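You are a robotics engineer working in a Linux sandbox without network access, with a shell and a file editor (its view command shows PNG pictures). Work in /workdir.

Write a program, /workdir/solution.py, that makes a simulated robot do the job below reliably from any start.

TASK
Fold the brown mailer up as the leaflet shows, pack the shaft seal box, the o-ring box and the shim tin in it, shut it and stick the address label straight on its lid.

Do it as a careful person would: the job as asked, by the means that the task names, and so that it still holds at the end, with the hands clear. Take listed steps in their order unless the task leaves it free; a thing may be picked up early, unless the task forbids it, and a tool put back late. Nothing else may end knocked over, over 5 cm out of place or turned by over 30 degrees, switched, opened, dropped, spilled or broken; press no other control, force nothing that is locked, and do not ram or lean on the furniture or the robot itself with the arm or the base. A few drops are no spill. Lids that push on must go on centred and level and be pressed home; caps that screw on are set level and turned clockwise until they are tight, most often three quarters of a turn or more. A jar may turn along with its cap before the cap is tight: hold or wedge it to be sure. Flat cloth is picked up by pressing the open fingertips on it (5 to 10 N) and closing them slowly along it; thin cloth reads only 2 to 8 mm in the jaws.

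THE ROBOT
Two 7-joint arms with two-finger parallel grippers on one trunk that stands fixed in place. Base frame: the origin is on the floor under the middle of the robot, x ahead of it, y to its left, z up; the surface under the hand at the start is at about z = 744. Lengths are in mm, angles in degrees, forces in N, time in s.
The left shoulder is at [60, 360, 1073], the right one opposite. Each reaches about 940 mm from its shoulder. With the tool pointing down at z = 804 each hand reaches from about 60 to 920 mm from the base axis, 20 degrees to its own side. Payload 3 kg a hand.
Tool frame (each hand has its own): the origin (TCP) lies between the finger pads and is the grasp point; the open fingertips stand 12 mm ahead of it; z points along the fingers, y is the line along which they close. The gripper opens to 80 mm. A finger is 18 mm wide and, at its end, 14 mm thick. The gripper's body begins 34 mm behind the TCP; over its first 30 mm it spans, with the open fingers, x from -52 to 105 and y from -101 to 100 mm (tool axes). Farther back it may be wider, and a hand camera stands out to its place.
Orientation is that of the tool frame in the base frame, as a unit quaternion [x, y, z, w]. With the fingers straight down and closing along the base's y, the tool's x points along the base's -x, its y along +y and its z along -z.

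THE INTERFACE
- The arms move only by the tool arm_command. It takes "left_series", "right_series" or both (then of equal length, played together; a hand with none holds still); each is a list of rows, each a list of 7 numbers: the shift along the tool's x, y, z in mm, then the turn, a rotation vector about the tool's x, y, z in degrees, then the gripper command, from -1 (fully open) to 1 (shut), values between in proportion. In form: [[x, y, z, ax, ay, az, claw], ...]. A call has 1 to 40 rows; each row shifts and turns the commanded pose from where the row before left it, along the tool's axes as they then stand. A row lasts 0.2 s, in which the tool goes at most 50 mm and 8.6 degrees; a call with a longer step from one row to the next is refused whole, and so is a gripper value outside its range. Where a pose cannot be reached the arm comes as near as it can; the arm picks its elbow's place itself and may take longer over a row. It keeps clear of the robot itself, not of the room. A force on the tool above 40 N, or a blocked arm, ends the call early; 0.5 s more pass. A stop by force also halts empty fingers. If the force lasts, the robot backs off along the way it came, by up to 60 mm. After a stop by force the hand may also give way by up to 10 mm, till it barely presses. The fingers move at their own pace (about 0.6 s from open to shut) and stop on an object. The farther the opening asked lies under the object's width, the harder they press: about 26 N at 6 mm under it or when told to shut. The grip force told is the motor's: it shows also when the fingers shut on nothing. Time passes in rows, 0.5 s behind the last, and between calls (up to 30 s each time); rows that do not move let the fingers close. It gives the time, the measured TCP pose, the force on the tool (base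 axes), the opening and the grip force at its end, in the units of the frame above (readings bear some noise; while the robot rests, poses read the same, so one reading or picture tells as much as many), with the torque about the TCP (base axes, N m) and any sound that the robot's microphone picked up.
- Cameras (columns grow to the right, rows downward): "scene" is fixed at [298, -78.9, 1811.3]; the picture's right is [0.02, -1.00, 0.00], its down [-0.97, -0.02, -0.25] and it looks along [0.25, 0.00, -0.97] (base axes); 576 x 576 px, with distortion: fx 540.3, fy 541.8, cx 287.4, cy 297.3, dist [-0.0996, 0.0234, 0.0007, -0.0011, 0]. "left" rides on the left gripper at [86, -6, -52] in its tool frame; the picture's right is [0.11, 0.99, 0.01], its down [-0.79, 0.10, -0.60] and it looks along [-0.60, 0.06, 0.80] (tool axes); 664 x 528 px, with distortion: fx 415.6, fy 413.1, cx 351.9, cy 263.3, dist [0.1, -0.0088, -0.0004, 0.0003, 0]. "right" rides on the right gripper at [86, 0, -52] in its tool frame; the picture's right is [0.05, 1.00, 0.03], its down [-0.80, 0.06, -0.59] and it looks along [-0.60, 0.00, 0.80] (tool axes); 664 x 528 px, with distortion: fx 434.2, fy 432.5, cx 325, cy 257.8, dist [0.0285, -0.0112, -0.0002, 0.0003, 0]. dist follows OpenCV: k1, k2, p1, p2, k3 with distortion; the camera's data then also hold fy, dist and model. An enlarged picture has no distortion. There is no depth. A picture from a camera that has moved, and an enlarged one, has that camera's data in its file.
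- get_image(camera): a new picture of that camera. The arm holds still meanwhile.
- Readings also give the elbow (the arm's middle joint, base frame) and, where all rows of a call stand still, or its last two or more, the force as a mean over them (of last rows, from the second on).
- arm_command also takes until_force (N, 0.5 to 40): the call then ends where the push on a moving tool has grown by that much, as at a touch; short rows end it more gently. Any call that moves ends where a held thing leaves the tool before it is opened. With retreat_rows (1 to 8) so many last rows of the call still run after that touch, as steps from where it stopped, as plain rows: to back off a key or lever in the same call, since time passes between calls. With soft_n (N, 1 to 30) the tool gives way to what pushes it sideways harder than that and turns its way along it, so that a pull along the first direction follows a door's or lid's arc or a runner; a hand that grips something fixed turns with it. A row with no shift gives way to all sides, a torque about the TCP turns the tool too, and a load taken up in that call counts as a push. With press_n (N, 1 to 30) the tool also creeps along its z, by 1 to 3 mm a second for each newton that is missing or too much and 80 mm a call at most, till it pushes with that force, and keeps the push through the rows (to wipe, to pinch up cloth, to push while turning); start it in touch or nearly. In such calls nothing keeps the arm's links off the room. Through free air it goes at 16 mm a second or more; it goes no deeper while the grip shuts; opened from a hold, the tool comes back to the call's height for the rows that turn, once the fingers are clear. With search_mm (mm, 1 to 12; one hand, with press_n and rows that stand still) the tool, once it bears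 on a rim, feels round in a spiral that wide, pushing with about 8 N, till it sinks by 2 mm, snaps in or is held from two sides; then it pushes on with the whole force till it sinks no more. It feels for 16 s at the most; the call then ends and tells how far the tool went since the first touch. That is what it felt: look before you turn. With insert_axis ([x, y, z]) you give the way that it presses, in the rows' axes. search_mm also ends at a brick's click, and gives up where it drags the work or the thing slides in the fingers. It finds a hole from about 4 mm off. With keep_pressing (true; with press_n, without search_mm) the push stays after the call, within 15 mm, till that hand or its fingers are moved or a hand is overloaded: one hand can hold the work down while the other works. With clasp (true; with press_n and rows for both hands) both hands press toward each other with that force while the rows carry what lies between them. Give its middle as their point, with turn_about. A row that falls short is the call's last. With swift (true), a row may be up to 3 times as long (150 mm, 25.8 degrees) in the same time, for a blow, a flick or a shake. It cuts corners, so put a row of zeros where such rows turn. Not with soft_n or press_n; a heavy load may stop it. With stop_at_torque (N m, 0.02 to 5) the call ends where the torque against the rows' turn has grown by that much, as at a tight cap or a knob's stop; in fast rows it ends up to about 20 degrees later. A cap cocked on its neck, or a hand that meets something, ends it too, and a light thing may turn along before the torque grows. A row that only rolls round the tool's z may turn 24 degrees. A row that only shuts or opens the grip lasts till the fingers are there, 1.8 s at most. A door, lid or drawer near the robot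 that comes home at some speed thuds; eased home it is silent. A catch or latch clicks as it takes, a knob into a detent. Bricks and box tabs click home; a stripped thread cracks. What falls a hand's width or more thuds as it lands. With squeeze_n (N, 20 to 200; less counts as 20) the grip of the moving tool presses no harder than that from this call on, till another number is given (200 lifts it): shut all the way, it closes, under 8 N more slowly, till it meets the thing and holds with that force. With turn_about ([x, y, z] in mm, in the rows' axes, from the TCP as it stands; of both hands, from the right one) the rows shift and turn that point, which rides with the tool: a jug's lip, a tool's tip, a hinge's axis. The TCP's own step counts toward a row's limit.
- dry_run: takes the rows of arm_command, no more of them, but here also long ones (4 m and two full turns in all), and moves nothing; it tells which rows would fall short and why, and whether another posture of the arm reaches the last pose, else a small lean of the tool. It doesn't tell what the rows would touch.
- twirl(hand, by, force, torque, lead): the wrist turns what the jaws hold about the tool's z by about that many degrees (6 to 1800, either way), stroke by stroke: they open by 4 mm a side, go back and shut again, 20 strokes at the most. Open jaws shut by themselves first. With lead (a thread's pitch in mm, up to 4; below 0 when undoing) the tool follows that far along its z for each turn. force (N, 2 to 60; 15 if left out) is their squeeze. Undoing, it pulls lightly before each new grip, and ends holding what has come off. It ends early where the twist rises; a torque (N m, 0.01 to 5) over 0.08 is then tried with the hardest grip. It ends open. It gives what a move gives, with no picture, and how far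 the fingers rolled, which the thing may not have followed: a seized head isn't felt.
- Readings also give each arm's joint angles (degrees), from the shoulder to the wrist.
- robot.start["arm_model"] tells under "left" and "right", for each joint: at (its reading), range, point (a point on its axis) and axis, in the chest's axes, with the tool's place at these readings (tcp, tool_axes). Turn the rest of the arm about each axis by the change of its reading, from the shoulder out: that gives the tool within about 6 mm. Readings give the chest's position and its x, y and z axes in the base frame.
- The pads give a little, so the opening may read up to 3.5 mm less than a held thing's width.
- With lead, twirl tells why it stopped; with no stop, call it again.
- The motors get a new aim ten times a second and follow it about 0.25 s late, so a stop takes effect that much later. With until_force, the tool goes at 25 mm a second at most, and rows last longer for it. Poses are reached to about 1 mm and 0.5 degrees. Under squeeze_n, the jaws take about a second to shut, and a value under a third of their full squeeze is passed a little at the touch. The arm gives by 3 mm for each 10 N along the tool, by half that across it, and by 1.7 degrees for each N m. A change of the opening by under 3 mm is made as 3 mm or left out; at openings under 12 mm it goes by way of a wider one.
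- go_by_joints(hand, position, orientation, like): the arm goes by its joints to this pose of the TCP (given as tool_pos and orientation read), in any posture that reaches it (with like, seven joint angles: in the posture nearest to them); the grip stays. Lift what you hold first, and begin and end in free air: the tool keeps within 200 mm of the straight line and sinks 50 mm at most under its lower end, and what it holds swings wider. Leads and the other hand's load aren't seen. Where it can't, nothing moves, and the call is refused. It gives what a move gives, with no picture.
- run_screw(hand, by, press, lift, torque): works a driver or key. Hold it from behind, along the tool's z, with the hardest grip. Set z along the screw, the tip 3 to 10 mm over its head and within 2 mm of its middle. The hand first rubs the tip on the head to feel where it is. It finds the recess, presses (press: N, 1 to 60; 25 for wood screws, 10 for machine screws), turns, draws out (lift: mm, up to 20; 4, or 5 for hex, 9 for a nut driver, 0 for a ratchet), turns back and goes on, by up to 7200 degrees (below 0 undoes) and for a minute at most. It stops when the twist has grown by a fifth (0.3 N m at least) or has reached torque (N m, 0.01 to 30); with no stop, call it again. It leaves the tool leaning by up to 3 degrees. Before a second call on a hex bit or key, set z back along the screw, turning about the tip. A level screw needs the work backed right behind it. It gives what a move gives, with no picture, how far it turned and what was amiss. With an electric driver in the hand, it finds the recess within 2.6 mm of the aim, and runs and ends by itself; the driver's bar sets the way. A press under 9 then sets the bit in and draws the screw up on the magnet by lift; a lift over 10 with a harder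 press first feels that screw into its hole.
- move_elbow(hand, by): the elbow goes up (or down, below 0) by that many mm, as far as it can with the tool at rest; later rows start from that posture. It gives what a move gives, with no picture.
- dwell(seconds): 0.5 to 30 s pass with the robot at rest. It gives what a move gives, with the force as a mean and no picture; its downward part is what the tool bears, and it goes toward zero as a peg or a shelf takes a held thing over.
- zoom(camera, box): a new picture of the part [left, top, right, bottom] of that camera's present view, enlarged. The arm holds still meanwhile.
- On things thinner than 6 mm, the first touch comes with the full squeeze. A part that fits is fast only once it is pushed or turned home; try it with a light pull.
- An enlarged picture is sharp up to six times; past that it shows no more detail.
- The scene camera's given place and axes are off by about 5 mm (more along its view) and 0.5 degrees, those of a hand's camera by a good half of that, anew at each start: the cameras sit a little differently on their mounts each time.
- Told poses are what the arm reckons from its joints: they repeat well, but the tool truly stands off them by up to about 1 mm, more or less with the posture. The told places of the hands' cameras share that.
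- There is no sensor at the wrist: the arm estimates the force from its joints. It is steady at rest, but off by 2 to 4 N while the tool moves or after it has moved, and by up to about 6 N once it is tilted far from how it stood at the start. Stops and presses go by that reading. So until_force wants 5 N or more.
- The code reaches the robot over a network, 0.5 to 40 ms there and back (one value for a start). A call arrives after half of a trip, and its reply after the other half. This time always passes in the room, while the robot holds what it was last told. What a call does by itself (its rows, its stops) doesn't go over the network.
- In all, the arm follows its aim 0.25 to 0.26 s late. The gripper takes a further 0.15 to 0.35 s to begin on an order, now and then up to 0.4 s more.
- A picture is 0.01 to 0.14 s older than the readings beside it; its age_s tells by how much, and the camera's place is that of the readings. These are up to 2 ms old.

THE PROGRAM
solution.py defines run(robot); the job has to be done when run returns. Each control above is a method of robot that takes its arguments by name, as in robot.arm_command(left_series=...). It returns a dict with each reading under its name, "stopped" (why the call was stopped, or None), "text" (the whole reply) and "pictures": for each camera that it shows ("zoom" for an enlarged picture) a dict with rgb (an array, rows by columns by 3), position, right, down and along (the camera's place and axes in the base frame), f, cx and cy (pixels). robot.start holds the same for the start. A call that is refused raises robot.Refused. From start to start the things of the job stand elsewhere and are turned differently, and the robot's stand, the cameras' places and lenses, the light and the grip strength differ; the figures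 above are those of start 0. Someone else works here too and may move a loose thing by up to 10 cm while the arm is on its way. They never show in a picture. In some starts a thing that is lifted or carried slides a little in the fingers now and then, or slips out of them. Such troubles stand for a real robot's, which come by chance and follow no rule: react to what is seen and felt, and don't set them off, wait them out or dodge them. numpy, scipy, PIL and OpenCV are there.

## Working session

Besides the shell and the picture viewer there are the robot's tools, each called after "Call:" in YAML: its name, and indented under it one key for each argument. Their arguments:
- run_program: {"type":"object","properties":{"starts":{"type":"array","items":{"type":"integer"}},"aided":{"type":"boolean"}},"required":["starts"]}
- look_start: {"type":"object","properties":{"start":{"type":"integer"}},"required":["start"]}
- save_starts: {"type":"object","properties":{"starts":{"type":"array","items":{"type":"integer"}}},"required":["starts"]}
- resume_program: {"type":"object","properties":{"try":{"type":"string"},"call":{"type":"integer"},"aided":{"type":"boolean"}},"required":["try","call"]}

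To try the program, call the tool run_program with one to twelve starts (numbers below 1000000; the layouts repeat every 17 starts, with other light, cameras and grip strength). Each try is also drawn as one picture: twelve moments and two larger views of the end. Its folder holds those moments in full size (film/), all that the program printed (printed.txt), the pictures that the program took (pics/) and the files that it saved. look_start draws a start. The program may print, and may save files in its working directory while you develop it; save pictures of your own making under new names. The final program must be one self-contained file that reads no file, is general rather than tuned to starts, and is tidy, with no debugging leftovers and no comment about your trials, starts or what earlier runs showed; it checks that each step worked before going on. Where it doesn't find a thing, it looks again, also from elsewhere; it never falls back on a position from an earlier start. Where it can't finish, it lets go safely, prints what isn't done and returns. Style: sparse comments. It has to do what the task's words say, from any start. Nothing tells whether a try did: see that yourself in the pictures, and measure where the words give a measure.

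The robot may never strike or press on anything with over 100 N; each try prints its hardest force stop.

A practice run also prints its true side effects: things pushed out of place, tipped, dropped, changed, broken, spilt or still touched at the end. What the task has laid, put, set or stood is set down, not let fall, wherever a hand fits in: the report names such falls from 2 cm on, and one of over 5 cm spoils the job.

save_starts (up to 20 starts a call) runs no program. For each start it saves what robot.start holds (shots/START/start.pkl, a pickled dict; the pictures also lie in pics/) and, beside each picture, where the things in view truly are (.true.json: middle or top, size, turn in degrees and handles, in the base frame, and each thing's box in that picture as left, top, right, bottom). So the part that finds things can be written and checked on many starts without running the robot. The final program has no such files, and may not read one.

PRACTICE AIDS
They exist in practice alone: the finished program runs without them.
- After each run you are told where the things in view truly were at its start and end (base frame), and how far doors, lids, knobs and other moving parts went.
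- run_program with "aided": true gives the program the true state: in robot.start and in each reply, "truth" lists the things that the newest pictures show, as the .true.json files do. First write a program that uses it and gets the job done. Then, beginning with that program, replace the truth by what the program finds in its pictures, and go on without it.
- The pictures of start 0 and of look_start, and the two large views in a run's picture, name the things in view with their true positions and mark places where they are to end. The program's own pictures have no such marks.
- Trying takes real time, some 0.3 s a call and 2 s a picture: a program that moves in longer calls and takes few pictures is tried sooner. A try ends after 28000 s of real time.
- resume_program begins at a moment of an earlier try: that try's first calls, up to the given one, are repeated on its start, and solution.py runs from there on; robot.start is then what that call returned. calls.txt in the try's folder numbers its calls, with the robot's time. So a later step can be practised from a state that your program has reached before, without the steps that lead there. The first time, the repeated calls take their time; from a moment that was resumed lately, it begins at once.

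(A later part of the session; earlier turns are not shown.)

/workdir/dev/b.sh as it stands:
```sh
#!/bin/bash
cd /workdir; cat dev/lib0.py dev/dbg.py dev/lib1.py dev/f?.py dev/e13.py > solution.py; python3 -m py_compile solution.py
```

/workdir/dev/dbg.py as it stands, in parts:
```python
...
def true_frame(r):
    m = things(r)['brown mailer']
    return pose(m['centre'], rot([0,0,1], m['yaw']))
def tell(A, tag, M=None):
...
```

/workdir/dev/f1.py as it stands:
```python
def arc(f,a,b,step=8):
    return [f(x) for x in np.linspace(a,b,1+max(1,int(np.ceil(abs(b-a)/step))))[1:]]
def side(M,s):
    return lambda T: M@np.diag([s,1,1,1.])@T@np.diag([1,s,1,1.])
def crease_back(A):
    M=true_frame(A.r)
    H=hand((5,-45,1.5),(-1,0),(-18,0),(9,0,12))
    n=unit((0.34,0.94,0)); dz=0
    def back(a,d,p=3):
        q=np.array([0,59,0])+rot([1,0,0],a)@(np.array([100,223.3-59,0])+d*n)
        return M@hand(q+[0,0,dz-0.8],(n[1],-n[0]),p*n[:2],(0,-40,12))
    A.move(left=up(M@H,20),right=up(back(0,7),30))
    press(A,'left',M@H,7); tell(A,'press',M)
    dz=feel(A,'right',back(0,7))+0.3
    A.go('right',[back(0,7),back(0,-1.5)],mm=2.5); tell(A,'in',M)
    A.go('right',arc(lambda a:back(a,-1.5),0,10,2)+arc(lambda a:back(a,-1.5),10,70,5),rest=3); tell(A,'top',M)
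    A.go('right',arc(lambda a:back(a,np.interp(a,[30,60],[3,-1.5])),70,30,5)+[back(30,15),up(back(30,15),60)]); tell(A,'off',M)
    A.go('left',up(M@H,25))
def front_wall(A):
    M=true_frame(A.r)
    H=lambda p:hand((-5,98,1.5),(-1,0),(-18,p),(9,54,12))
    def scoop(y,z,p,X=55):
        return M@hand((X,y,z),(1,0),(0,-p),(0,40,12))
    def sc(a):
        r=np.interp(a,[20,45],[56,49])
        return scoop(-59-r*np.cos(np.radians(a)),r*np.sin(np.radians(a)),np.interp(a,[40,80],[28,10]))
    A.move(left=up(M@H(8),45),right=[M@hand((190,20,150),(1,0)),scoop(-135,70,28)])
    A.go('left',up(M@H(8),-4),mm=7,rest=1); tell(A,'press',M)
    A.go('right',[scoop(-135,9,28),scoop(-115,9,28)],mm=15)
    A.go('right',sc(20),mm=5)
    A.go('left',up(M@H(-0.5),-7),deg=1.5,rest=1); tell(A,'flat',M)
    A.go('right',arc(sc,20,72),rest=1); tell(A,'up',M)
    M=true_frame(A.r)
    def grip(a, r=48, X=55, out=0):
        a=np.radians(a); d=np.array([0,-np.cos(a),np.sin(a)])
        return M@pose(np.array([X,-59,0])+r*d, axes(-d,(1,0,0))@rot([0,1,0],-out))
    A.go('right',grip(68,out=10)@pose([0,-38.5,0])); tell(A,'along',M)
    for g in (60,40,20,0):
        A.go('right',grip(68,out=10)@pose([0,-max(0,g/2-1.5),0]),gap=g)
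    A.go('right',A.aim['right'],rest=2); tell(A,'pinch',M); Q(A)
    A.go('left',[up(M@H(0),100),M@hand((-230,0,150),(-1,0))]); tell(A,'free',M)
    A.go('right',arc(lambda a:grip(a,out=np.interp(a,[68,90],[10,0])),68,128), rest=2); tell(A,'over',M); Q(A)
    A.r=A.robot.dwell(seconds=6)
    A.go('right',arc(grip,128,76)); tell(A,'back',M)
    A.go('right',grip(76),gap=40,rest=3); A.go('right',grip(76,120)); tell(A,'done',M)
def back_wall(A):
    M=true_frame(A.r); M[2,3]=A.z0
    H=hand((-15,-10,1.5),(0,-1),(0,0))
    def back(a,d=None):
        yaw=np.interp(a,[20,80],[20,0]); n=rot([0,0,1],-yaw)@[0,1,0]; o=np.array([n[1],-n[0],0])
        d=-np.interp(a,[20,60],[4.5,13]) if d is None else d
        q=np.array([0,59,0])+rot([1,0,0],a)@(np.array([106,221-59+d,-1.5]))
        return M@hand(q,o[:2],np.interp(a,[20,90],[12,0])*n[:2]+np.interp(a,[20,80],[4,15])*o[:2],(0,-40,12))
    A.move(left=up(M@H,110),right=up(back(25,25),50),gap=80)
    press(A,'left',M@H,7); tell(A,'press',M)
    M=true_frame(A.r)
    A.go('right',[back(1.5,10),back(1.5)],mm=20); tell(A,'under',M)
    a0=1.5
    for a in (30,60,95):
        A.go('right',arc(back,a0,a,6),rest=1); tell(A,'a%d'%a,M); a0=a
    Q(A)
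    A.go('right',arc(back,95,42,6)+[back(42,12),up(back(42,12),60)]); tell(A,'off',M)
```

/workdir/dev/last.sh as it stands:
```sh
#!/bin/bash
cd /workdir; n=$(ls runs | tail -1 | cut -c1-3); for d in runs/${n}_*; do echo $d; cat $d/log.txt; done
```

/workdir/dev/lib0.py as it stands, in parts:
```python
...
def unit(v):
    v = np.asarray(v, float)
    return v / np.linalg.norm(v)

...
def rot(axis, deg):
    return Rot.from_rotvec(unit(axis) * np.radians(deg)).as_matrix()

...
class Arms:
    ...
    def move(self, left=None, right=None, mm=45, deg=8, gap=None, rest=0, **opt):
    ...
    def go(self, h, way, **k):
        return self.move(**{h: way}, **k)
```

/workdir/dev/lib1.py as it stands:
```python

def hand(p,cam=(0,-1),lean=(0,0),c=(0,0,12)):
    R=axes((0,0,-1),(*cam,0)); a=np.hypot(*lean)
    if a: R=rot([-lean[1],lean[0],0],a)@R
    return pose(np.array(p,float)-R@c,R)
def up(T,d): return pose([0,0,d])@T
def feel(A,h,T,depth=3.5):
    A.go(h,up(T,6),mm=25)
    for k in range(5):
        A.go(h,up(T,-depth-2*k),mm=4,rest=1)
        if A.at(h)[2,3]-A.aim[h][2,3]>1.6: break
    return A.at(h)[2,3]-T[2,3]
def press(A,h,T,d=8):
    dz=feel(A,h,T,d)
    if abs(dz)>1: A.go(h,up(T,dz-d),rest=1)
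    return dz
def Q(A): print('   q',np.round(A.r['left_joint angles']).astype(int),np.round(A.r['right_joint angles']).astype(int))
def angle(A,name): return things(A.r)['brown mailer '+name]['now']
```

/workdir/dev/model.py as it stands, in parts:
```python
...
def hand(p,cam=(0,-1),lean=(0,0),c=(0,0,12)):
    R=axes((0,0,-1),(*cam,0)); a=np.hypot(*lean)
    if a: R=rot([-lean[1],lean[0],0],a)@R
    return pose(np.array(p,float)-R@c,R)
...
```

Call:
resume_program:
  try: "019_start14"
  call: 5
  aided: true

```text
start 14: the program ran to its end; ended at 163 s after 90 calls; force stops 0; side effects: none; picture: runs/029_start14/film.png
truly, at the start (base frame, mm): brown mailer middle [509.0, -57.0, 746.0], turned -81.0 degrees; shaft seal box middle [648.0, 323.0, 754.0], turned 12.0 degrees; brown mailer inside top [512.0, -56.0, 747.0], turned -81.0 degrees; o-ring box middle [796.0, 110.0, 752.0], turned 170.0 degrees; shim tin middle [636.0, 228.0, 753.0], turned 161.0 degrees; address label middle [618.0, -300.0, 819.0], turned -106.0 degrees; label feeder middle [656.0, -311.0, 782.0], turned -106.0 degrees; brown mailer right inner wall middle [539.0, -249.0, 746.0], turned to 0.0 degrees (shut 90.0, open 0.0); brown mailer right wall top middle [533.0, -215.0, 746.0], turned to 0.0 degrees (shut 90.0, open 0.0); brown mailer right outer wall middle [528.0, -180.0, 746.0], turned to -0.0 degrees (shut 90.0, open 0.0); brown mailer right back ear middle [615.0, -158.0, 746.0], turned to 0.0 degrees (shut 90.0, open 0.0); brown mailer right front ear middle [439.0, -186.0, 746.0], turned to -0.0 degrees (shut 90.0, open 0.0); brown mailer right lid wing middle [703.0, -133.0, 746.0], turned to 0.0 degrees (shut 90.0, open 0.0); brown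 mailer back wall middle [598.0, -43.0, 746.0], turned to -0.0 degrees (shut 90.0, open 0.0); brown mailer left inner wall middle [478.0, 135.0, 746.0], turned to 0.0 degrees (shut 90.0, open 0.0); brown mailer front wall middle [419.0, -71.0, 746.0], turned to 0.0 degrees (shut 90.0, open 0.0)
truly, at the end (base frame, mm): brown mailer middle [515.0, -7.0, 746.0], turned -86.0 degrees; shaft seal box middle [648.0, 323.0, 754.0], turned 12.0 degrees; o-ring box middle [797.0, 113.0, 752.0], turned 170.0 degrees; shim tin middle [636.0, 228.0, 753.0], turned 161.0 degrees; address label middle [618.0, -300.0, 819.0], turned -106.0 degrees; brown mailer right lid wing middle [701.0, -100.0, 750.0], turned to 0.0 degrees (shut 90.0, open 0.0); brown mailer front wall middle [425.0, -13.0, 746.0], turned to -0.0 degrees (shut 90.0, open 0.0); brown mailer lid middle [693.0, 5.0, 750.0], turned to 3.7 degrees (shut 90.0, open 0.0); brown mailer right back ear middle [611.0, -117.0, 746.0], turned to 0.0 degrees (shut 90.0, open 0.0); brown mailer back wall middle [605.0, -1.0, 746.0], turned to -0.0 degrees (shut 90.0, open 0.0); brown mailer right front ear middle [433.0, -128.0, 746.0], turned to 0.0 degrees (shut 90.0, open 0.0); brown mailer right outer wall middle [523.0, -131.0, 746.0], turned to 0.0 degrees (shut 90.0, open 0.0); brown mailer tuck flap middle [778.0, 11.0, 755.0], turned to 0.2 degrees (shut 90.0, open 0.0); brown mailer left front ear middle [418.0, 103.0, 746.0], turned to 0.0 degrees (shut 90.0, open 0.0); brown mailer left outer wall middle [506.0, 118.0, 746.0], turned to 0.0 degrees (shut 90.0, open 0.0); brown mailer right wall top middle [525.0, -166.0, 746.0], turned to -0.0 degrees (shut 90.0, open 0.0)
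truly, parts that move: brown mailer right inner wall turns from 90 (shut) to 0 (open) degrees: 0 at the start, 0 to 0 on the way, 0 at the end; brown mailer right wall top turns from 90 (shut) to 0 (open) degrees: 0 at the start, 0 to 0 on the way, -0 at the end; brown mailer right outer wall turns from 90 (shut) to 0 (open) degrees: -0 at the start, -0 to -0 on the way, 0 at the end; brown mailer right back ear turns from 90 (shut) to 0 (open) degrees: 0 at the start, 0 to 0 on the way, 0 at the end; brown mailer right front ear turns from 90 (shut) to 0 (open) degrees: -0 at the start, -0 to -0 on the way, 0 at the end; brown mailer right lid wing turns from 90 (shut) to 0 (open) degrees: 0 at the start, -0.1 to 5.4 on the way, 0 at the end; brown mailer back wall turns from 90 (shut) to 0 (open) degrees: -0 at the start, -0 to 7.1 on the way, -0 at the end; brown mailer left inner wall turns from 90 (shut) to 0 (open) degrees: 0 at the start, 0 to 0 on the way, 0 at the end
```

```bash
cd /workdir && dev/last.sh
```

```text
runs/029_start14
(1 -2 -5 3 0.6 -0.0 -1.1) t19 M[517 -6 746] y-85 t0 | l[13.9 -45.1 4. ] f[-4 -5 17] g80 r[87.6 180.8 36.1] f[4 10 2] g80 | B=6 lid=8 wR=5
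(1 -0.5 -3.5 3 0.6 0.0 -0.8) t36 M[517 -6 746] y-85 t0 | l[13.7 -44.8 3.8] f[-4 -5 17] g80 r[86.9 181. 35.4] f[2 6 0] g80 | B=7 lid=7 wR=5
(1 -3.5 -6.5 3 0.6 0.1 -0.8) t52 M[517 -6 746] y-86 t0 | l[14.3 -45.6 4. ] f[-5 -7 19] g80 r[87.9 180.1 36.5] f[5 12 1] g80 | B=6 lid=10 wR=5
(1 -2 -5 3 0.6 0.1 -1.0) t67 M[517 -6 746] y-86 t0 | l[14. -45.1 4.2] f[-6 -5 19] g80 r[87.5 181. 35.4] f[2 11 1] g80 | B=6 lid=8 wR=5
(1 -2 -5 3 0.1 0.0 -1.4) t81 M[516 -6 746] y-86 t0 | l[14.3 -45.8 3.8] f[-7 -6 18] g80 r[88. 181.2 35. ] f[4 10 2] g80 | B=6 lid=9 wR=5
(1 -2 -5 2 0.5 0.0 -0.5) t100 M[516 -6 746] y-86 t0 | l[14.6 -45.3 4.2] f[-4 -5 18] g80 r[101.6 222.8 31.4] f[-1 -1 0] g0 | wR=1
(1 -2 -5 0 0.5 0.0 -1.1) t116 M[515 -6 746] y-86 t0 | l[15.1 -45.2 4.1] f[-4 -3 18] g80 r[101.9 222.9 30.5] f[-1 0 0] g0 | wR=1
(1 -2 -5 2 0.5 0.0 -0.6) t134 M[515 -7 746] y-86 t0 | l[15.3 -45.1 4.3] f[-4 -5 18] g80 r[101.5 223.5 31.1] f[-2 0 1] g0 | wR=1
(1 -2 -5 3 0.5 0.0 -0.8) t156 M[514 -7 746] y-86 t0 | l[15.3 -45.6 3.8] f[-4 -4 17] g80 r[84.8 100.9 139.1] f[0 0 1] g80 | wR=1
```

```bash
cd /workdir && python3 - <<'EOF'
s=open('dev/f1.py').read()
a=s.index('def crease_back'); b=s.index('def front_wall')
s=s[:a]+'''def crease_back(A,s=1):
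    w,h=('right','left')[::s]
    M=true_frame(A.r); S=side(M,s)
    H=S(hand((5,-45,1.5),(-1,0),(-18,0),(9,0,12)))
    n=unit((0.34,0.94,0)); dz=0
    def back(a,d,p=3,m=0):
        q=np.array([0,59,0])+rot([1,0,0],a)@(np.array([100,223.3-59,0])+d*n)
        return S(hand(q+[0,0,dz],(n[1],-n[0]),p*n[:2],(0,-40,12-m)))
    A.move(**{h:up(H,20),w:up(back(0,7),30)},gap=80)
    A.go(h,up(H,4)); A.go(h,up(H,-7),mm=5)
    dz=feel(A,w,up(back(0,7),-1))-1+0.4
    A.go(w,[back(0,7),back(0,-2)]+arc(lambda a:back(a,np.interp(a,[0,10],[-2,-5])),0,14,2),mm=4,rest=8); tell(A,'lift',M)
    A.go(w,[back(8,-2),back(6,8)],mm=5); tell(A,'rest',M)
    A.go(w,[back(3.6,8,10,8),back(3.6,-1.5,10,8)],mm=5); tell(A,'in',M)
    f=lambda a:back(a,np.interp(a,[3.6,12,25,40],[-1.5,-3.5,-2,0]),np.interp(a,[3.6,20,70],[10,14,5]),8)
    A.go(w,arc(f,3.6,20,3),mm=8); tell(A,'20',M)
    A.go(w,arc(f,20,70,5),rest=3); tell(A,'top',M)
    A.go(w,arc(f,70,30,5)+[back(26,15),up(back(26,15),60)]); tell(A,'off',M)
    A.go(h,up(H,25))
'''+s[b:]
s=s.replace("A.go('right',[back(1.5,10),back(1.5)],mm=20)","A.go('right',back(1.5,6)); A.go('right',back(1.5),mm=5)")
open('dev/f1.py','w').write(s)
EOF
cat > dev/e13.py <<'EOF'
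def run(robot):
    A = Arms(robot); A.z0=true_frame(A.r)[2,3]
    crease_back(A); front_wall(A)
EOF
dev/b.sh
```

```text
(no output)
```

Call:
resume_program:
  try: "019_start14"
  call: 5
  aided: true

```text
start 14: the program ran to its end; ended at 70 s after 30 calls; force stops 0; side effects: none; picture: runs/030_start14/film.png
truly, at the start (base frame, mm): brown mailer middle [509.0, -57.0, 746.0], turned -81.0 degrees; shaft seal box middle [648.0, 323.0, 754.0], turned 12.0 degrees; brown mailer inside top [512.0, -56.0, 747.0], turned -81.0 degrees; o-ring box middle [796.0, 110.0, 752.0], turned 170.0 degrees; shim tin middle [636.0, 228.0, 753.0], turned 161.0 degrees; address label middle [618.0, -300.0, 819.0], turned -106.0 degrees; label feeder middle [656.0, -311.0, 782.0], turned -106.0 degrees; brown mailer right inner wall middle [539.0, -249.0, 746.0], turned to 0.0 degrees (shut 90.0, open 0.0); brown mailer right wall top middle [533.0, -215.0, 746.0], turned to 0.0 degrees (shut 90.0, open 0.0); brown mailer right outer wall middle [528.0, -180.0, 746.0], turned to -0.0 degrees (shut 90.0, open 0.0); brown mailer right back ear middle [615.0, -158.0, 746.0], turned to 0.0 degrees (shut 90.0, open 0.0); brown mailer right front ear middle [439.0, -186.0, 746.0], turned to -0.0 degrees (shut 90.0, open 0.0); brown mailer right lid wing middle [703.0, -133.0, 746.0], turned to 0.0 degrees (shut 90.0, open 0.0); brown mailer back wall middle [598.0, -43.0, 746.0], turned to -0.0 degrees (shut 90.0, open 0.0); brown mailer left inner wall middle [478.0, 135.0, 746.0], turned to 0.0 degrees (shut 90.0, open 0.0); brown mailer front wall middle [419.0, -71.0, 746.0], turned to 0.0 degrees (shut 90.0, open 0.0)
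truly, at the end (base frame, mm): brown mailer middle [518.0, -5.0, 746.0], turned -85.0 degrees; shaft seal box middle [648.0, 323.0, 754.0], turned 12.0 degrees; brown mailer inside top [521.0, -5.0, 747.0], turned -85.0 degrees; o-ring box middle [797.0, 113.0, 752.0], turned 170.0 degrees; shim tin middle [636.0, 228.0, 753.0], turned 161.0 degrees; address label middle [618.0, -300.0, 819.0], turned -106.0 degrees; brown mailer front wall middle [428.0, -13.0, 746.0], turned to 0.0 degrees (shut 90.0, open 0.0); brown mailer right front ear middle [438.0, -128.0, 746.0], turned to 0.0 degrees (shut 90.0, open 0.0); brown mailer right outer wall middle [528.0, -130.0, 746.0], turned to 0.0 degrees (shut 90.0, open 0.0); brown mailer left inner wall middle [502.0, 188.0, 746.0], turned to 0.0 degrees (shut 90.0, open 0.0); brown mailer left wall top middle [504.0, 154.0, 746.0], turned to -0.0 degrees (shut 90.0, open 0.0); brown mailer right wall top middle [531.0, -165.0, 746.0], turned to 0.0 degrees (shut 90.0, open 0.0); brown mailer left outer wall middle [507.0, 119.0, 746.0], turned to 0.0 degrees (shut 90.0, open 0.0); brown mailer right inner wall middle [534.0, -199.0, 746.0], turned to 0.0 degrees (shut 90.0, open 0.0); brown mailer left front ear middle [419.0, 103.0, 746.0], turned to 0.0 degrees (shut 90.0, open 0.0); brown mailer left back ear middle [597.0, 118.0, 746.0], turned to 0.0 degrees (shut 90.0, open 0.0)
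truly, parts that move: brown mailer right inner wall turns from 90 (shut) to 0 (open) degrees: 0 at the start, 0 to 0 on the way, 0 at the end; brown mailer right wall top turns from 90 (shut) to 0 (open) degrees: 0 at the start, 0 to 0 on the way, 0 at the end; brown mailer right outer wall turns from 90 (shut) to 0 (open) degrees: -0 at the start, -0 to -0 on the way, 0 at the end; brown mailer right back ear turns from 90 (shut) to 0 (open) degrees: 0 at the start, 0 to 0 on the way, 0 at the end; brown mailer right front ear turns from 90 (shut) to 0 (open) degrees: -0 at the start, -0 to -0 on the way, 0 at the end; brown mailer right lid wing turns from 90 (shut) to 0 (open) degrees: 0 at the start, 0 to 6 on the way, -0 at the end; brown mailer back wall turns from 90 (shut) to 0 (open) degrees: -0 at the start, -0 to 7.3 on the way, -0 at the end; brown mailer left inner wall turns from 90 (shut) to 0 (open) degrees: 0 at the start, 0 to 0 on the way, 0 at the end
```

```bash
cd /workdir && dev/last.sh
```

```text
runs/030_start14
lift t21 M[517 -6 746] y-85 t0 | l[13.8 -45.6 4.2] f[-4 -6 18] g80 r[87.6 179.1 41. ] f[4 11 2] g80 | B=7 lid=10 wR=6
rest t23 M[517 -5 746] y-85 t0 | l[13.7 -45.4 4.3] f[-4 -5 18] g80 r[88.5 191.3 17.7] f[-2 -1 2] g80 | wR=1
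in t24 M[517 -5 746] y-85 t0 | l[13.7 -45.4 4.2] f[-4 -5 18] g80 r[86.1 183.7 8.7] f[2 1 2] g80 |
20 t27 M[517 -5 746] y-85 t0 | l[13.7 -45.4 4.3] f[-4 -4 17] g80 r[85.2 171.8 55.5] f[0 -1 -1] g80 |
top t30 M[517 -5 746] y-85 t0 | l[13.7 -45.4 4.3] f[-4 -5 17] g80 r[85.6 76.1 147.9] f[0 1 -1] g80 |
off t33 M[517 -6 746] y-85 t0 | l[13.8 -45.3 4.3] f[-3 -4 16] g80 r[91.2 180.7 137.7] f[-1 -1 0] g80 |
press t39 M[517 -5 746] y-85 t0 | l[3. 44.7 9.9] f[-2 -3 9] g80 r[54.7 -100.8 88.7] f[-1 -1 0] g80 |
flat t44 M[518 -6 746] y-85 t0 | l[4.2 44.9 4.2] f[-2 -2 18] g80 r[54.9 -77. 38.1] f[-1 0 1] g80 |
up t46 M[518 -6 746] y-85 t0 | l[4.2 44.9 4.2] f[-2 -2 17] g80 r[55.1 -36.3 56.1] f[-1 -1 -1] g80 |
along t47 M[518 -6 746] y-85 t0 | l[3.1 44. 4.2] f[-2 -1 17] g80 r[53.2 -36.9 47.4] f[1 0 -1] g80 |
pinch t53 M[518 -6 746] y-85 t0 | l[3.1 44. 4.2] f[-2 -2 18] g80 r[53. -72.6 33.8] f[-1 -2 -1] g0 |
   q [  3  45  29 117 -16  14 -46] [ 68  32 -38 146 -43 -23 -14]
free t56 M[518 -5 746] y-85 t0 | l[-230.2 -0.5 149. ] f[-2 0 0] g80 r[53.1 -72.4 33.6] f[-1 0 -1] g0 |
over t59 M[518 -5 746] y-85 t0 | l[-230. -0.4 149.1] f[-2 0 0] g80 r[55.2 -38.1 27.8] f[1 0 0] g0 |
   q [-25   1  42 145  -2  34 -67] [  0  48  32 102  -8  72 -59]
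back t67 M[518 -5 746] y-85 t0 | l[-230.1 -0.6 149.1] f[-1 0 0] g80 r[54.6 -68.2 35.3] f[-1 -1 0] g0 |
done t70 M[518 -5 746] y-85 t0 | l[-230. -0.3 149. ] f[0 0 0] g80 r[54.8 -85.6 104.3] f[-2 0 -1] g40 |
```

```bash
cd /workdir && python3 - <<'EOF'
s=open('dev/f1.py').read()
a=s.index("    A.go(w,[back(0,7),back(0,-2)]"); b=s.index("    A.go(w,[back(3.6,8,10,8)")
s=s[:a]+'''    g=lambda a:back(a,np.interp(a,[0,8,18,34],[-2,-4,-4,-6]))
    A.go(w,[back(0,7),back(0,-2)]+arc(g,0,14,2),mm=4); tell(A,'lift',M)
    for a in (19,24,29,34):
        A.go(w,arc(g,a-5,a,2),mm=6); tell(A,'lift',M)
    A.go(w,arc(lambda a:back(a,np.interp(a,[14,34],[2,-6])),34,14,4)+[back(14,10)],mm=10); tell(A,'rest',M)
'''+s[b:]
open('dev/f1.py','w').write(s)
EOF
dev/b.sh
```

```text
(no output)
```

Call:
resume_program:
  try: "019_start14"
  call: 5
  aided: true

```text
start 14: the program ran to its end; ended at 74 s after 34 calls; force stops 0; side effects: none; picture: runs/031_start14/film.png
truly, at the start (base frame, mm): brown mailer middle [509.0, -57.0, 746.0], turned -81.0 degrees; shaft seal box middle [648.0, 323.0, 754.0], turned 12.0 degrees; brown mailer inside top [512.0, -56.0, 747.0], turned -81.0 degrees; o-ring box middle [796.0, 110.0, 752.0], turned 170.0 degrees; shim tin middle [636.0, 228.0, 753.0], turned 161.0 degrees; address label middle [618.0, -300.0, 819.0], turned -106.0 degrees; label feeder middle [656.0, -311.0, 782.0], turned -106.0 degrees; brown mailer right inner wall middle [539.0, -249.0, 746.0], turned to 0.0 degrees (shut 90.0, open 0.0); brown mailer right wall top middle [533.0, -215.0, 746.0], turned to 0.0 degrees (shut 90.0, open 0.0); brown mailer right outer wall middle [528.0, -180.0, 746.0], turned to -0.0 degrees (shut 90.0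, open 0.0); brown mailer right back ear middle [615.0, -158.0, 746.0], turned to 0.0 degrees (shut 90.0, open 0.0); brown mailer right front ear middle [439.0, -186.0, 746.0], turned to -0.0 degrees (shut 90.0, open 0.0); brown mailer right lid wing middle [703.0, -133.0, 746.0], turned to 0.0 degrees (shut 90.0, open 0.0); brown mailer back wall middle [598.0, -43.0, 746.0], turned to -0.0 degrees (shut 90.0, open 0.0); brown mailer left inner wall middle [478.0, 135.0, 746.0], turned to 0.0 degrees (shut 90.0, open 0.0); brown mailer front wall middle [419.0, -71.0, 746.0], turned to 0.0 degrees (shut 90.0, open 0.0)
truly, at the end (base frame, mm): brown mailer middle [524.0, -7.0, 754.0], turned -84.0 degrees; shaft seal box middle [648.0, 323.0, 754.0], turned 12.0 degrees; brown mailer inside top [528.0, -7.0, 755.0], turned -84.0 degrees; o-ring box middle [797.0, 114.0, 752.0], turned 170.0 degrees; shim tin middle [636.0, 228.0, 753.0], turned 161.0 degrees; address label middle [618.0, -300.0, 819.0], turned -106.0 degrees; brown mailer front wall middle [461.0, -14.0, 793.0], turned to 74.6 degrees (shut 90.0, open 0.0); brown mailer right front ear middle [474.0, -130.0, 792.0], turned to 0.0 degrees (shut 90.0, open 0.0); brown mailer right outer wall middle [537.0, -132.0, 754.0], turned to 0.1 degrees (shut 90.0, open 0.0); brown mailer left inner wall middle [503.0, 186.0, 754.0], turned to 0.0 degrees (shut 90.0, open 0.0); brown mailer left wall top middle [507.0, 151.0, 754.0], turned to -0.0 degrees (shut 90.0, open 0.0); brown mailer left front ear middle [449.0, 101.0, 792.0], turned to 0.0 degrees (shut 90.0, open 0.0); brown mailer right wall top middle [540.0, -166.0, 754.0], turned to 0.0 degrees (shut 90.0, open 0.0); brown mailer left outer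 wall middle [510.0, 117.0, 754.0], turned to 0.1 degrees (shut 90.0, open 0.0); brown mailer right inner wall middle [544.0, -201.0, 754.0], turned to 0.0 degrees (shut 90.0, open 0.0); brown mailer left back ear middle [599.0, 117.0, 746.0], turned to 0.1 degrees (shut 90.0, open 0.0)
truly, parts that move: brown mailer right inner wall turns from 90 (shut) to 0 (open) degrees: 0 at the start, 0 to 0 on the way, 0 at the end; brown mailer right wall top turns from 90 (shut) to 0 (open) degrees: 0 at the start, 0 to 0 on the way, 0 at the end; brown mailer right outer wall turns from 90 (shut) to 0 (open) degrees: -0 at the start, -0 to 0.7 on the way, 0.1 at the end; brown mailer right back ear turns from 90 (shut) to 0 (open) degrees: 0 at the start, 0 to 0.1 on the way, 0.1 at the end; brown mailer right front ear turns from 90 (shut) to 0 (open) degrees: -0 at the start, -0 to -0 on the way, 0 at the end; brown mailer right lid wing turns from 90 (shut) to 0 (open) degrees: 0 at the start, 0 to 6.9 on the way, 1.4 at the end; brown mailer back wall turns from 90 (shut) to 0 (open) degrees: -0 at the start, -0 to 57 on the way, 8.1 at the end; brown mailer left inner wall turns from 90 (shut) to 0 (open) degrees: 0 at the start, 0 to 0 on the way, 0 at the end
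```

```bash
cd /workdir && dev/last.sh
```

```text
runs/031_start14
lift t19 M[518 -6 746] y-85 t0 | l[13.9 -45. 4. ] f[-3 -5 17] g80 r[87.6 180.1 40.2] f[3 9 1] g80 | B=8 lid=9 wR=6
lift t20 M[518 -6 746] y-85 t0 | l[13.9 -45. 4. ] f[-3 -5 17] g80 r[87.5 175.8 53.9] f[2 7 0] g80 | B=10 lid=12 wR=6
lift t21 M[518 -6 746] y-85 t0 | l[13.9 -45. 4.1] f[-3 -5 17] g80 r[87.3 170.2 66.7] f[3 10 2] g80 | B=13 lid=16 wR=5
lift t22 M[518 -6 746] y-85 t0 | l[13.9 -45. 4.1] f[-3 -5 16] g80 r[87. 162.6 78.5] f[4 6 3] g80 | B=13 lid=23 wR=5
lift t24 M[518 -6 746] y-85 t0 | l[13.9 -44.9 4.1] f[-3 -4 17] g80 r[84.4 152.1 88.6] f[-1 0 -1] g80 | lid=5 wR=1
rest t26 M[518 -6 746] y-85 t0 | l[13.9 -45. 4.1] f[-3 -4 17] g80 r[90.2 189.1 41.9] f[-1 -2 0] g80 | lid=5 wR=1
in t29 M[518 -6 746] y-85 t0 | l[13.9 -44.9 4.1] f[-3 -5 17] g80 r[86.9 184.8 8.9] f[3 6 0] g80 | lid=5 wR=1
20 t32 M[518 -6 746] y-85 t0 | l[14. -45. 4.1] f[-3 -5 17] g80 r[87.3 174.1 56.3] f[2 4 1] g80 | B=8 lid=19 wR=6
top t35 M[518 -6 746] y-85 t0 | l[14.1 -44.9 4.1] f[-3 -4 17] g80 r[86.7 77.2 148.3] f[0 3 1] g80 | B=57 lid=21 wR=7
off t38 M[518 -6 746] y-85 t0 | l[14. -44.9 4.1] f[-3 -3 15] g80 r[92.2 181. 138. ] f[0 -1 -2] g80 | B=22 lid=8 wR=1
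press t44 M[520 -5 757] y-85 t11 | l[2.7 45.7 10.1] f[-2 0 7] g80 r[55.4 -100. 88.5] f[-2 0 -1] g80 | B=10 lid=8
flat t48 M[520 -7 746] y-84 t0 | l[3.4 46.4 4.4] f[-5 -1 18] g80 r[55.4 -77.1 36.7] f[1 -3 -4] g80 | F=22 lid=7 Lo=1 Ro=1
up t51 M[523 -7 746] y-84 t0 | l[3.3 47.7 4.1] f[-5 1 16] g80 r[54.9 -36.7 56.2] f[-1 -5 0] g80 | F=68 lid=7
along t52 M[523 -7 746] y-84 t0 | l[2.7 42.6 4.2] f[-4 1 17] g80 r[52.9 -38. 48.2] f[1 -5 -1] g80 | F=68 lid=7
pinch t58 M[523 -7 746] y-84 t0 | l[2.7 42.6 4.1] f[-4 1 17] g80 r[53.3 -73.3 33.8] f[0 -3 -1] g3 | F=68 lid=7
   q [  3  45  28 116 -16  14 -47] [ 65  31 -35 146 -42 -23 -18]
free t60 M[524 -7 746] y-84 t0 | l[-230.6 0.6 149.3] f[-2 -1 -1] g80 r[53.6 -72.5 34.2] f[0 0 0] g3 | F=67 B=6
over t63 M[522 -7 746] y-84 t0 | l[-230.3 0.6 149.3] f[-1 0 0] g80 r[55.2 -37.5 29.1] f[0 -3 4] g3 | F=128 B=8
   q [-24   2  41 145  -2  34 -65] [ -1  49  34 100 -10  73 -59]
back t72 M[523 -8 746] y-84 t0 | l[-229.8 0.3 149.2] f[0 -1 2] g80 r[55.8 -68.7 35.8] f[0 -1 4] g3 | F=76 B=8
done t74 M[524 -7 754] y-84 t8 | l[-229.8 0.6 148.9] f[-1 -1 0] g80 r[55.7 -85.2 104.2] f[-1 0 0] g40 | F=75
```

```bash
cd /workdir && python3 - <<'EOF'
s=open('dev/f1.py').read()
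a=s.index("def back_wall")
s=s[:a]+'''def flat(A):
    M=true_frame(A.r); M[2,3]=A.z0; return M
def back_wall(A):
    M=flat(A)
    H=hand((-15,-10,1.5),(0,-1),(0,0))
    def back(a,d=None):
        yaw=np.interp(a,[20,80],[20,0]); n=rot([0,0,1],-yaw)@[0,1,0]; o=np.array([n[1],-n[0],0])
        d=-np.interp(a,[20,60],[4.5,13]) if d is None else d
        q=np.array([0,59,0])+rot([1,0,0],a)@(np.array([106,221-59+d,-1.5]))
        return M@hand(q,o[:2],np.interp(a,[20,90],[12,0])*n[:2]+np.interp(a,[20,80],[4,15])*o[:2],(0,-40,12))
    A.move(left=up(M@H,110),right=[M@hand((160,0,170),(1,0)),up(back(25,25),50)],gap=80)
    A.go('left',up(M@H,15)); A.go('left',up(M@H,-7),mm=5); tell(A,'press',M)
    M=flat(A)
    A.go('right',back(1.8,8)); A.go('right',back(1.8),mm=5); tell(A,'under',M)
    a0=1.8
    for a in (30,60,95):
        A.go('right',arc(back,a0,a,6),rest=1); tell(A,'a%d'%a,M); a0=a
    Q(A)
    A.go('right',arc(back,95,42,6)+[back(42,12),up(back(42,12),60)]); tell(A,'off',M)
'''
open('dev/f1.py','w').write(s)
EOF
cat > dev/e13.py <<'EOF'
def run(robot):
    A = Arms(robot); A.z0=745.8
    back_wall(A)
EOF
dev/b.sh; tail -2 runs/031_start14/calls.txt | cut -c1-200
```

```text
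38 73.3 s arm_command
39 74.3 s arm_command
```

Call:
resume_program:
  try: "031_start14"
  call: 35
  aided: true

```text
start 14: the program ran to its end; ended at 79 s after 9 calls; force stops 0; side effects: so mailer is still touched; picture: runs/032_start14/film.png
truly, at the start (base frame, mm): brown mailer middle [509.0, -57.0, 746.0], turned -81.0 degrees; shaft seal box middle [648.0, 323.0, 754.0], turned 12.0 degrees; brown mailer inside top [512.0, -56.0, 747.0], turned -81.0 degrees; o-ring box middle [796.0, 110.0, 752.0], turned 170.0 degrees; shim tin middle [636.0, 228.0, 753.0], turned 161.0 degrees; address label middle [618.0, -300.0, 819.0], turned -106.0 degrees; label feeder middle [656.0, -311.0, 782.0], turned -106.0 degrees; brown mailer right inner wall middle [539.0, -249.0, 746.0], turned to 0.0 degrees (shut 90.0, open 0.0); brown mailer right wall top middle [533.0, -215.0, 746.0], turned to 0.0 degrees (shut 90.0, open 0.0); brown mailer right outer wall middle [528.0, -180.0, 746.0], turned to -0.0 degrees (shut 90.0, open 0.0); brown mailer right back ear middle [615.0, -158.0, 746.0], turned to 0.0 degrees (shut 90.0, open 0.0); brown mailer right front ear middle [439.0, -186.0, 746.0], turned to -0.0 degrees (shut 90.0, open 0.0); brown mailer right lid wing middle [703.0, -133.0, 746.0], turned to 0.0 degrees (shut 90.0, open 0.0); brown mailer back wall middle [598.0, -43.0, 746.0], turned to -0.0 degrees (shut 90.0, open 0.0); brown mailer left inner wall middle [478.0, 135.0, 746.0], turned to 0.0 degrees (shut 90.0, open 0.0); brown mailer front wall middle [419.0, -71.0, 746.0], turned to 0.0 degrees (shut 90.0, open 0.0)
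truly, at the end (base frame, mm): brown mailer middle [546.0, -25.0, 746.0], turned -81.0 degrees; shaft seal box middle [648.0, 323.0, 754.0], turned 12.0 degrees; brown mailer inside top [549.0, -24.0, 747.0], turned -81.0 degrees; o-ring box middle [797.0, 114.0, 752.0], turned 170.0 degrees; shim tin middle [636.0, 228.0, 753.0], turned 161.0 degrees; address label middle [618.0, -300.0, 819.0], turned -106.0 degrees; brown mailer front wall middle [474.0, -37.0, 774.0], turned to 64.5 degrees (shut 90.0, open 0.0); brown mailer left outer wall middle [525.0, 98.0, 746.0], turned to 0.2 degrees (shut 90.0, open 0.0); brown mailer right lid wing middle [714.0, -104.0, 822.0], turned to 1.4 degrees (shut 90.0, open 0.0); brown mailer back wall middle [629.0, -11.0, 764.0], turned to 34.8 degrees (shut 90.0, open 0.0); brown mailer left wall top middle [520.0, 133.0, 746.0], turned to -0.0 degrees (shut 90.0, open 0.0); brown mailer tuck flap middle [758.0, 10.0, 879.0], turned to -0.0 degrees (shut 90.0, open 0.0); brown mailer left back ear middle [609.0, 103.0, 763.0], turned to 0.1 degrees (shut 90.0, open 0.0); brown mailer lid middle [696.0, 0.0, 821.0], turned to 8.1 degrees (shut 90.0, open 0.0); brown mailer right front ear middle [493.0, -151.0, 773.0], turned to 0.0 degrees (shut 90.0, open 0.0); brown mailer left inner wall middle [514.0, 167.0, 746.0], turned to 0.0 degrees (shut 90.0, open 0.0)
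truly, parts that move: brown mailer right inner wall turns from 90 (shut) to 0 (open) degrees: 0 at the start, 0 to 0 on the way, 0 at the end; brown mailer right wall top turns from 90 (shut) to 0 (open) degrees: 0 at the start, 0 to 0 on the way, 0 at the end; brown mailer right outer wall turns from 90 (shut) to 0 (open) degrees: -0 at the start, -0 to 0.7 on the way, 0.1 at the end; brown mailer right back ear turns from 90 (shut) to 0 (open) degrees: 0 at the start, 0 to 0.1 on the way, 0 at the end; brown mailer right front ear turns from 90 (shut) to 0 (open) degrees: -0 at the start, -0 to -0 on the way, 0 at the end; brown mailer right lid wing turns from 90 (shut) to 0 (open) degrees: 0 at the start, 0 to 6.9 on the way, 1.4 at the end; brown mailer back wall turns from 90 (shut) to 0 (open) degrees: -0 at the start, -0 to 84.3 on the way, 34.8 at the end; brown mailer left inner wall turns from 90 (shut) to 0 (open) degrees: 0 at the start, 0 to 0 on the way, 0 at the end
```

```bash
cd /workdir && dev/last.sh
```

```text
runs/032_start14
press t69 M[545 -25 746] y-81 t0 | l[-13.9 -9.9 1.8] f[-6 -4 16] g80 r[93.7 191.7 134.8] f[1 0 -1] g80 | F=64 B=9 lid=6 wR=1
under t71 M[545 -25 746] y-81 t0 | l[-35.8 -29. 1.8] f[-6 -3 15] g80 r[93.8 179.4 11.6] f[1 -1 0] g80 | F=64 B=8 lid=6 wR=1
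a30 t73 M[546 -25 746] y-81 t0 | l[-35.8 -29. 1.8] f[-6 -3 15] g80 r[95.2 157. 83.3] f[0 2 1] g80 | F=64 B=25 lid=12 wR=3
a60 t74 M[546 -25 746] y-81 t0 | l[-35.8 -29. 1.8] f[-7 -4 16] g80 r[101.3 95.1 131.8] f[0 1 0] g80 | F=64 B=49 lid=20 wR=4
a95 t76 M[546 -25 746] y-81 t0 | l[-35.8 -29. 1.8] f[-6 -3 15] g80 r[106.2 7.8 148.3] f[-1 1 0] g80 | F=64 B=84 lid=18 wR=4
   q [ 17  38  20 119 -27  27  62] [-26  22  48 128  -2  35 -78]
off t79 M[546 -25 746] y-81 t0 | l[-35.8 -29. 1.8] f[-6 -3 14] g80 r[97.4 150.3 180.6] f[-1 -2 0] g80 | F=64 B=35 lid=8 wR=1
```

```bash
cd /workdir && cat >> dev/f1.py <<'EOF'
def back_over(A):
    M=flat(A)
    H=hand((-190,0,1.5),(-1,0))
    def push(a,r=218):
        q=np.array([0,59,0])+rot([1,0,0],a)@np.array([30,r,0])
        return M@hand(q,(0,-1),(np.interp(a,[36,80],[0,10]),0),(9,0,12))
    A.go('left',[up(A.aim['left'],110),up(M@H,100),up(M@H,15)]); A.go('left',up(M@H,-7),mm=5); tell(A,'press',M)
    A.go('right',[up(push(36,262),70),push(36,262),push(34,240),push(36)],gap=0); tell(A,'under',M); Q(A)
    a0=36
    for a in (60,90,120,140,150,155):
        A.go('right',arc(push,a0,a,5),rest=1); tell(A,'a%d'%a,M); a0=a
    Q(A)
    A.r=A.robot.dwell(seconds=8); tell(A,'held',M)
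    A.go('right',arc(push,a0,74,5)); tell(A,'off',M)
    A.go('right',[up(push(74),60)]); A.go('left',up(M@H,100)); tell(A,'off',M)
EOF
cat > dev/e13.py <<'EOF'
def run(robot):
    A = Arms(robot); A.z0=745.8
    back_wall(A); back_over(A)
EOF
dev/b.sh
```

```text
(no output)
```

Call:
resume_program:
  try: "031_start14"
  call: 39
  aided: true

```text
start 14: the program ran to its end; ended at 124 s after 22 calls; force stops 0; side effects: none; picture: runs/033_start14/film.png
truly, at the start (base frame, mm): brown mailer middle [509.0, -57.0, 746.0], turned -81.0 degrees; shaft seal box middle [648.0, 323.0, 754.0], turned 12.0 degrees; brown mailer inside top [512.0, -56.0, 747.0], turned -81.0 degrees; o-ring box middle [796.0, 110.0, 752.0], turned 170.0 degrees; shim tin middle [636.0, 228.0, 753.0], turned 161.0 degrees; address label middle [618.0, -300.0, 819.0], turned -106.0 degrees; label feeder middle [656.0, -311.0, 782.0], turned -106.0 degrees; brown mailer right inner wall middle [539.0, -249.0, 746.0], turned to 0.0 degrees (shut 90.0, open 0.0); brown mailer right wall top middle [533.0, -215.0, 746.0], turned to 0.0 degrees (shut 90.0, open 0.0); brown mailer right outer wall middle [528.0, -180.0, 746.0], turned to -0.0 degrees (shut 90.0, open 0.0); brown mailer right back ear middle [615.0, -158.0, 746.0], turned to 0.0 degrees (shut 90.0, open 0.0); brown mailer right front ear middle [439.0, -186.0, 746.0], turned to -0.0 degrees (shut 90.0, open 0.0); brown mailer right lid wing middle [703.0, -133.0, 746.0], turned to 0.0 degrees (shut 90.0, open 0.0); brown mailer back wall middle [598.0, -43.0, 746.0], turned to -0.0 degrees (shut 90.0, open 0.0); brown mailer left inner wall middle [478.0, 135.0, 746.0], turned to 0.0 degrees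 (shut 90.0, open 0.0); brown mailer front wall middle [419.0, -71.0, 746.0], turned to 0.0 degrees (shut 90.0, open 0.0)
truly, at the end (base frame, mm): brown mailer middle [523.0, -8.0, 746.0], turned -84.0 degrees; shaft seal box middle [648.0, 323.0, 754.0], turned 12.0 degrees; brown mailer inside top [527.0, -7.0, 747.0], turned -84.0 degrees; o-ring box middle [797.0, 114.0, 752.0], turned 170.0 degrees; shim tin middle [636.0, 228.0, 753.0], turned 161.0 degrees; brown mailer left inner wall middle [503.0, 185.0, 746.0], turned to 0.2 degrees (shut 90.0, open 0.0); brown mailer left wall top middle [506.0, 151.0, 746.0], turned to -0.2 degrees (shut 90.0, open 0.0); brown mailer left front ear middle [444.0, 101.0, 775.0], turned to 0.0 degrees (shut 90.0, open 0.0); brown mailer left outer wall middle [510.0, 116.0, 746.0], turned to 0.0 degrees (shut 90.0, open 0.0); brown mailer left back ear middle [595.0, 117.0, 762.0], turned to 0.1 degrees (shut 90.0, open 0.0); brown mailer left lid wing middle [668.0, 113.0, 816.0], turned to -0.0 degrees (shut 90.0, open 0.0); brown mailer tuck flap middle [745.0, 15.0, 870.0], turned to -1.3 degrees (shut 90.0, open 0.0); brown mailer lid middle [679.0, 9.0, 816.0], turned to 7.5 degrees (shut 90.0, open 0.0); brown mailer front wall middle [456.0, -15.0, 776.0], turned to 74.5 degrees (shut 90.0, open 0.0); brown mailer right lid wing middle [690.0, -96.0, 817.0], turned to 1.4 degrees (shut 90.0, open 0.0); brown mailer back wall middle [608.0, 1.0, 763.0], turned to 32.0 degrees (shut 90.0, open 0.0)
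truly, parts that move: brown mailer right inner wall turns from 90 (shut) to 0 (open) degrees: 0 at the start, 0 to 0 on the way, 0 at the end; brown mailer right wall top turns from 90 (shut) to 0 (open) degrees: 0 at the start, 0 to 0 on the way, 0 at the end; brown mailer right outer wall turns from 90 (shut) to 0 (open) degrees: -0 at the start, -0 to 0.1 on the way, 0.1 at the end; brown mailer right back ear turns from 90 (shut) to 0 (open) degrees: 0 at the start, 0 to 0.1 on the way, 0.1 at the end; brown mailer right front ear turns from 90 (shut) to 0 (open) degrees: -0 at the start, -0 to -0 on the way, 0 at the end; brown mailer right lid wing turns from 90 (shut) to 0 (open) degrees: 0 at the start, 0 to 5.8 on the way, 1.4 at the end; brown mailer back wall turns from 90 (shut) to 0 (open) degrees: -0 at the start, -0 to 85.2 on the way, 32 at the end; brown mailer left inner wall turns from 90 (shut) to 0 (open) degrees: 0 at the start, 0 to 0.2 on the way, 0.2 at the end
```

```bash
cd /workdir && dev/last.sh
```

```text
runs/033_start14
press t80 M[523 -8 746] y-84 t0 | l[-14.2 -9.7 1.7] f[-5 -5 14] g80 r[94. 190.8 137.1] f[0 -1 0] g80 | F=74 B=8 wR=1
under t82 M[523 -8 746] y-84 t0 | l[-15. -8.6 1.7] f[-4 -4 12] g80 r[93.9 179.5 13.6] f[0 0 0] g80 | F=74 B=8 lid=7 wR=1
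a30 t84 M[523 -8 746] y-84 t0 | l[-14.8 -8.5 1.7] f[-4 -5 14] g80 r[96. 156. 84.9] f[-2 2 0] g80 | F=74 B=26 lid=11 wR=3
a60 t86 M[523 -8 746] y-84 t0 | l[-14.8 -8.5 1.7] f[-3 -3 13] g80 r[101.8 94.2 133.5] f[-2 1 1] g80 | F=74 B=50 lid=20 wR=3
a95 t88 M[523 -8 746] y-84 t0 | l[-14.9 -8.6 1.7] f[-3 -3 13] g80 r[106.2 7. 150. ] f[-1 2 0] g80 | F=74 B=85 lid=16 tuck=-3 wR=6
   q [ 17  38  19 118 -26  27  62] [-10  14  34 133  13  32 -83]
off t91 M[523 -8 746] y-84 t0 | l[-14.8 -8.5 1.7] f[-3 -3 12] g80 r[98.1 149. 181.7] f[0 -3 0] g80 | F=74 B=35 tuck=-1 wR=1
press t96 M[523 -8 746] y-84 t0 | l[-189.5 -0.3 1.7] f[-3 -5 17] g80 r[97.7 149.3 182.7] f[-1 -1 1] g80 | lid=8 tuck=-1 wR=1
SHORT ['right hand out of reach, approached as far as the arm can: row 9 (row 9: the arm is stretched; short by 7.0 mm and 3.0 degrees)']
under t99 M[523 -8 746] y-84 t0 | l[-189.5 -0.3 1.7] f[-3 -5 17] g80 r[40. 259.9 219.9] f[-1 0 1] g0 | F=74 lid=8 tuck=-1 wR=1
   q [-11  31  26 136 -41  20 -32] [23 66  5 27 -3 86  9]
a60 t102 M[523 -8 746] y-84 t0 | l[-189.4 -0.3 1.7] f[-3 -5 16] g80 r[29.4 177.3 188.8] f[-1 0 0] g0 | F=74 lid=8 tuck=-1 wR=1
a90 t104 M[523 -8 746] y-84 t0 | l[-189.4 -0.3 1.7] f[-4 -6 17] g80 r[30.3 68.2 217.7] f[-1 0 0] g0 | F=74 lid=8 tuck=-1 wR=1
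a120 t106 M[523 -8 746] y-84 t0 | l[-189.4 -0.3 1.7] f[-3 -6 17] g80 r[30.1 -40.9 188.3] f[0 0 1] g0 | F=74 B=32
a140 t108 M[523 -8 746] y-84 t0 | l[-189.4 -0.3 1.7] f[-3 -6 17] g80 r[29.4 -98.3 139.9] f[0 0 1] g0 | F=74 B=32
a150 t109 M[523 -8 746] y-84 t0 | l[-189.4 -0.3 1.7] f[-3 -6 17] g80 r[29.2 -120.5 108.8] f[0 0 0] g0 | F=74 B=32
a155 t110 M[523 -8 746] y-84 t0 | l[-189.4 -0.3 1.7] f[-3 -6 17] g80 r[29.8 -129.1 92. ] f[1 0 0] g0 | F=74 B=32
   q [-11  31  26 136 -41  20 -32] [ 27   9  15 149  20  17  17]
held t118 M[523 -8 746] y-84 t0 | l[-189.4 -0.3 1.7] f[-3 -5 17] g80 r[29.7 -128.9 92.2] f[1 0 0] g0 | F=74 B=32
off t122 M[523 -8 746] y-84 t0 | l[-189.4 -0.3 1.7] f[-3 -5 17] g80 r[29.3 128.1 209.5] f[-1 -1 0] g0 | F=74 lid=8 tuck=-1 wR=1
off t124 M[523 -8 746] y-84 t0 | l[-190.7 0.2 102.7] f[-1 0 1] g80 r[29.5 129.2 268.8] f[-2 0 0] g0 | F=74 lid=8 tuck=-1 wR=1
```

```bash
cd /workdir && python3 - <<'EOF'
s=open('dev/f1.py').read()
s=s.replace("np.array([30,r,0])","np.array([45,r,0])").replace("return M@hand(q,(0,-1),(np.interp(a,[36,80],[0,10]),0),(9,0,12))","return M@hand(q,(1,0),(10,0),(0,-40,12))")
s=s.replace("[up(push(36,262),70),push(36,262),push(34,240),push(36)],gap=0)","[up(push(34,240),80),push(34,240),push(31,232),push(32)])").replace("a0=36","a0=32")
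open('dev/f1.py','w').write(s)
EOF
cat > dev/e13.py <<'EOF'
def run(robot):
    A = Arms(robot); A.z0=745.8
    back_over(A)
EOF
dev/b.sh; sed -n 46,50p runs/033_start14/calls.txt
```

```text
46 85.8 s arm_command
47 87.7 s arm_command
48 90.6 s arm_command
49 94.6 s arm_command
50 96.1 s arm_command
```

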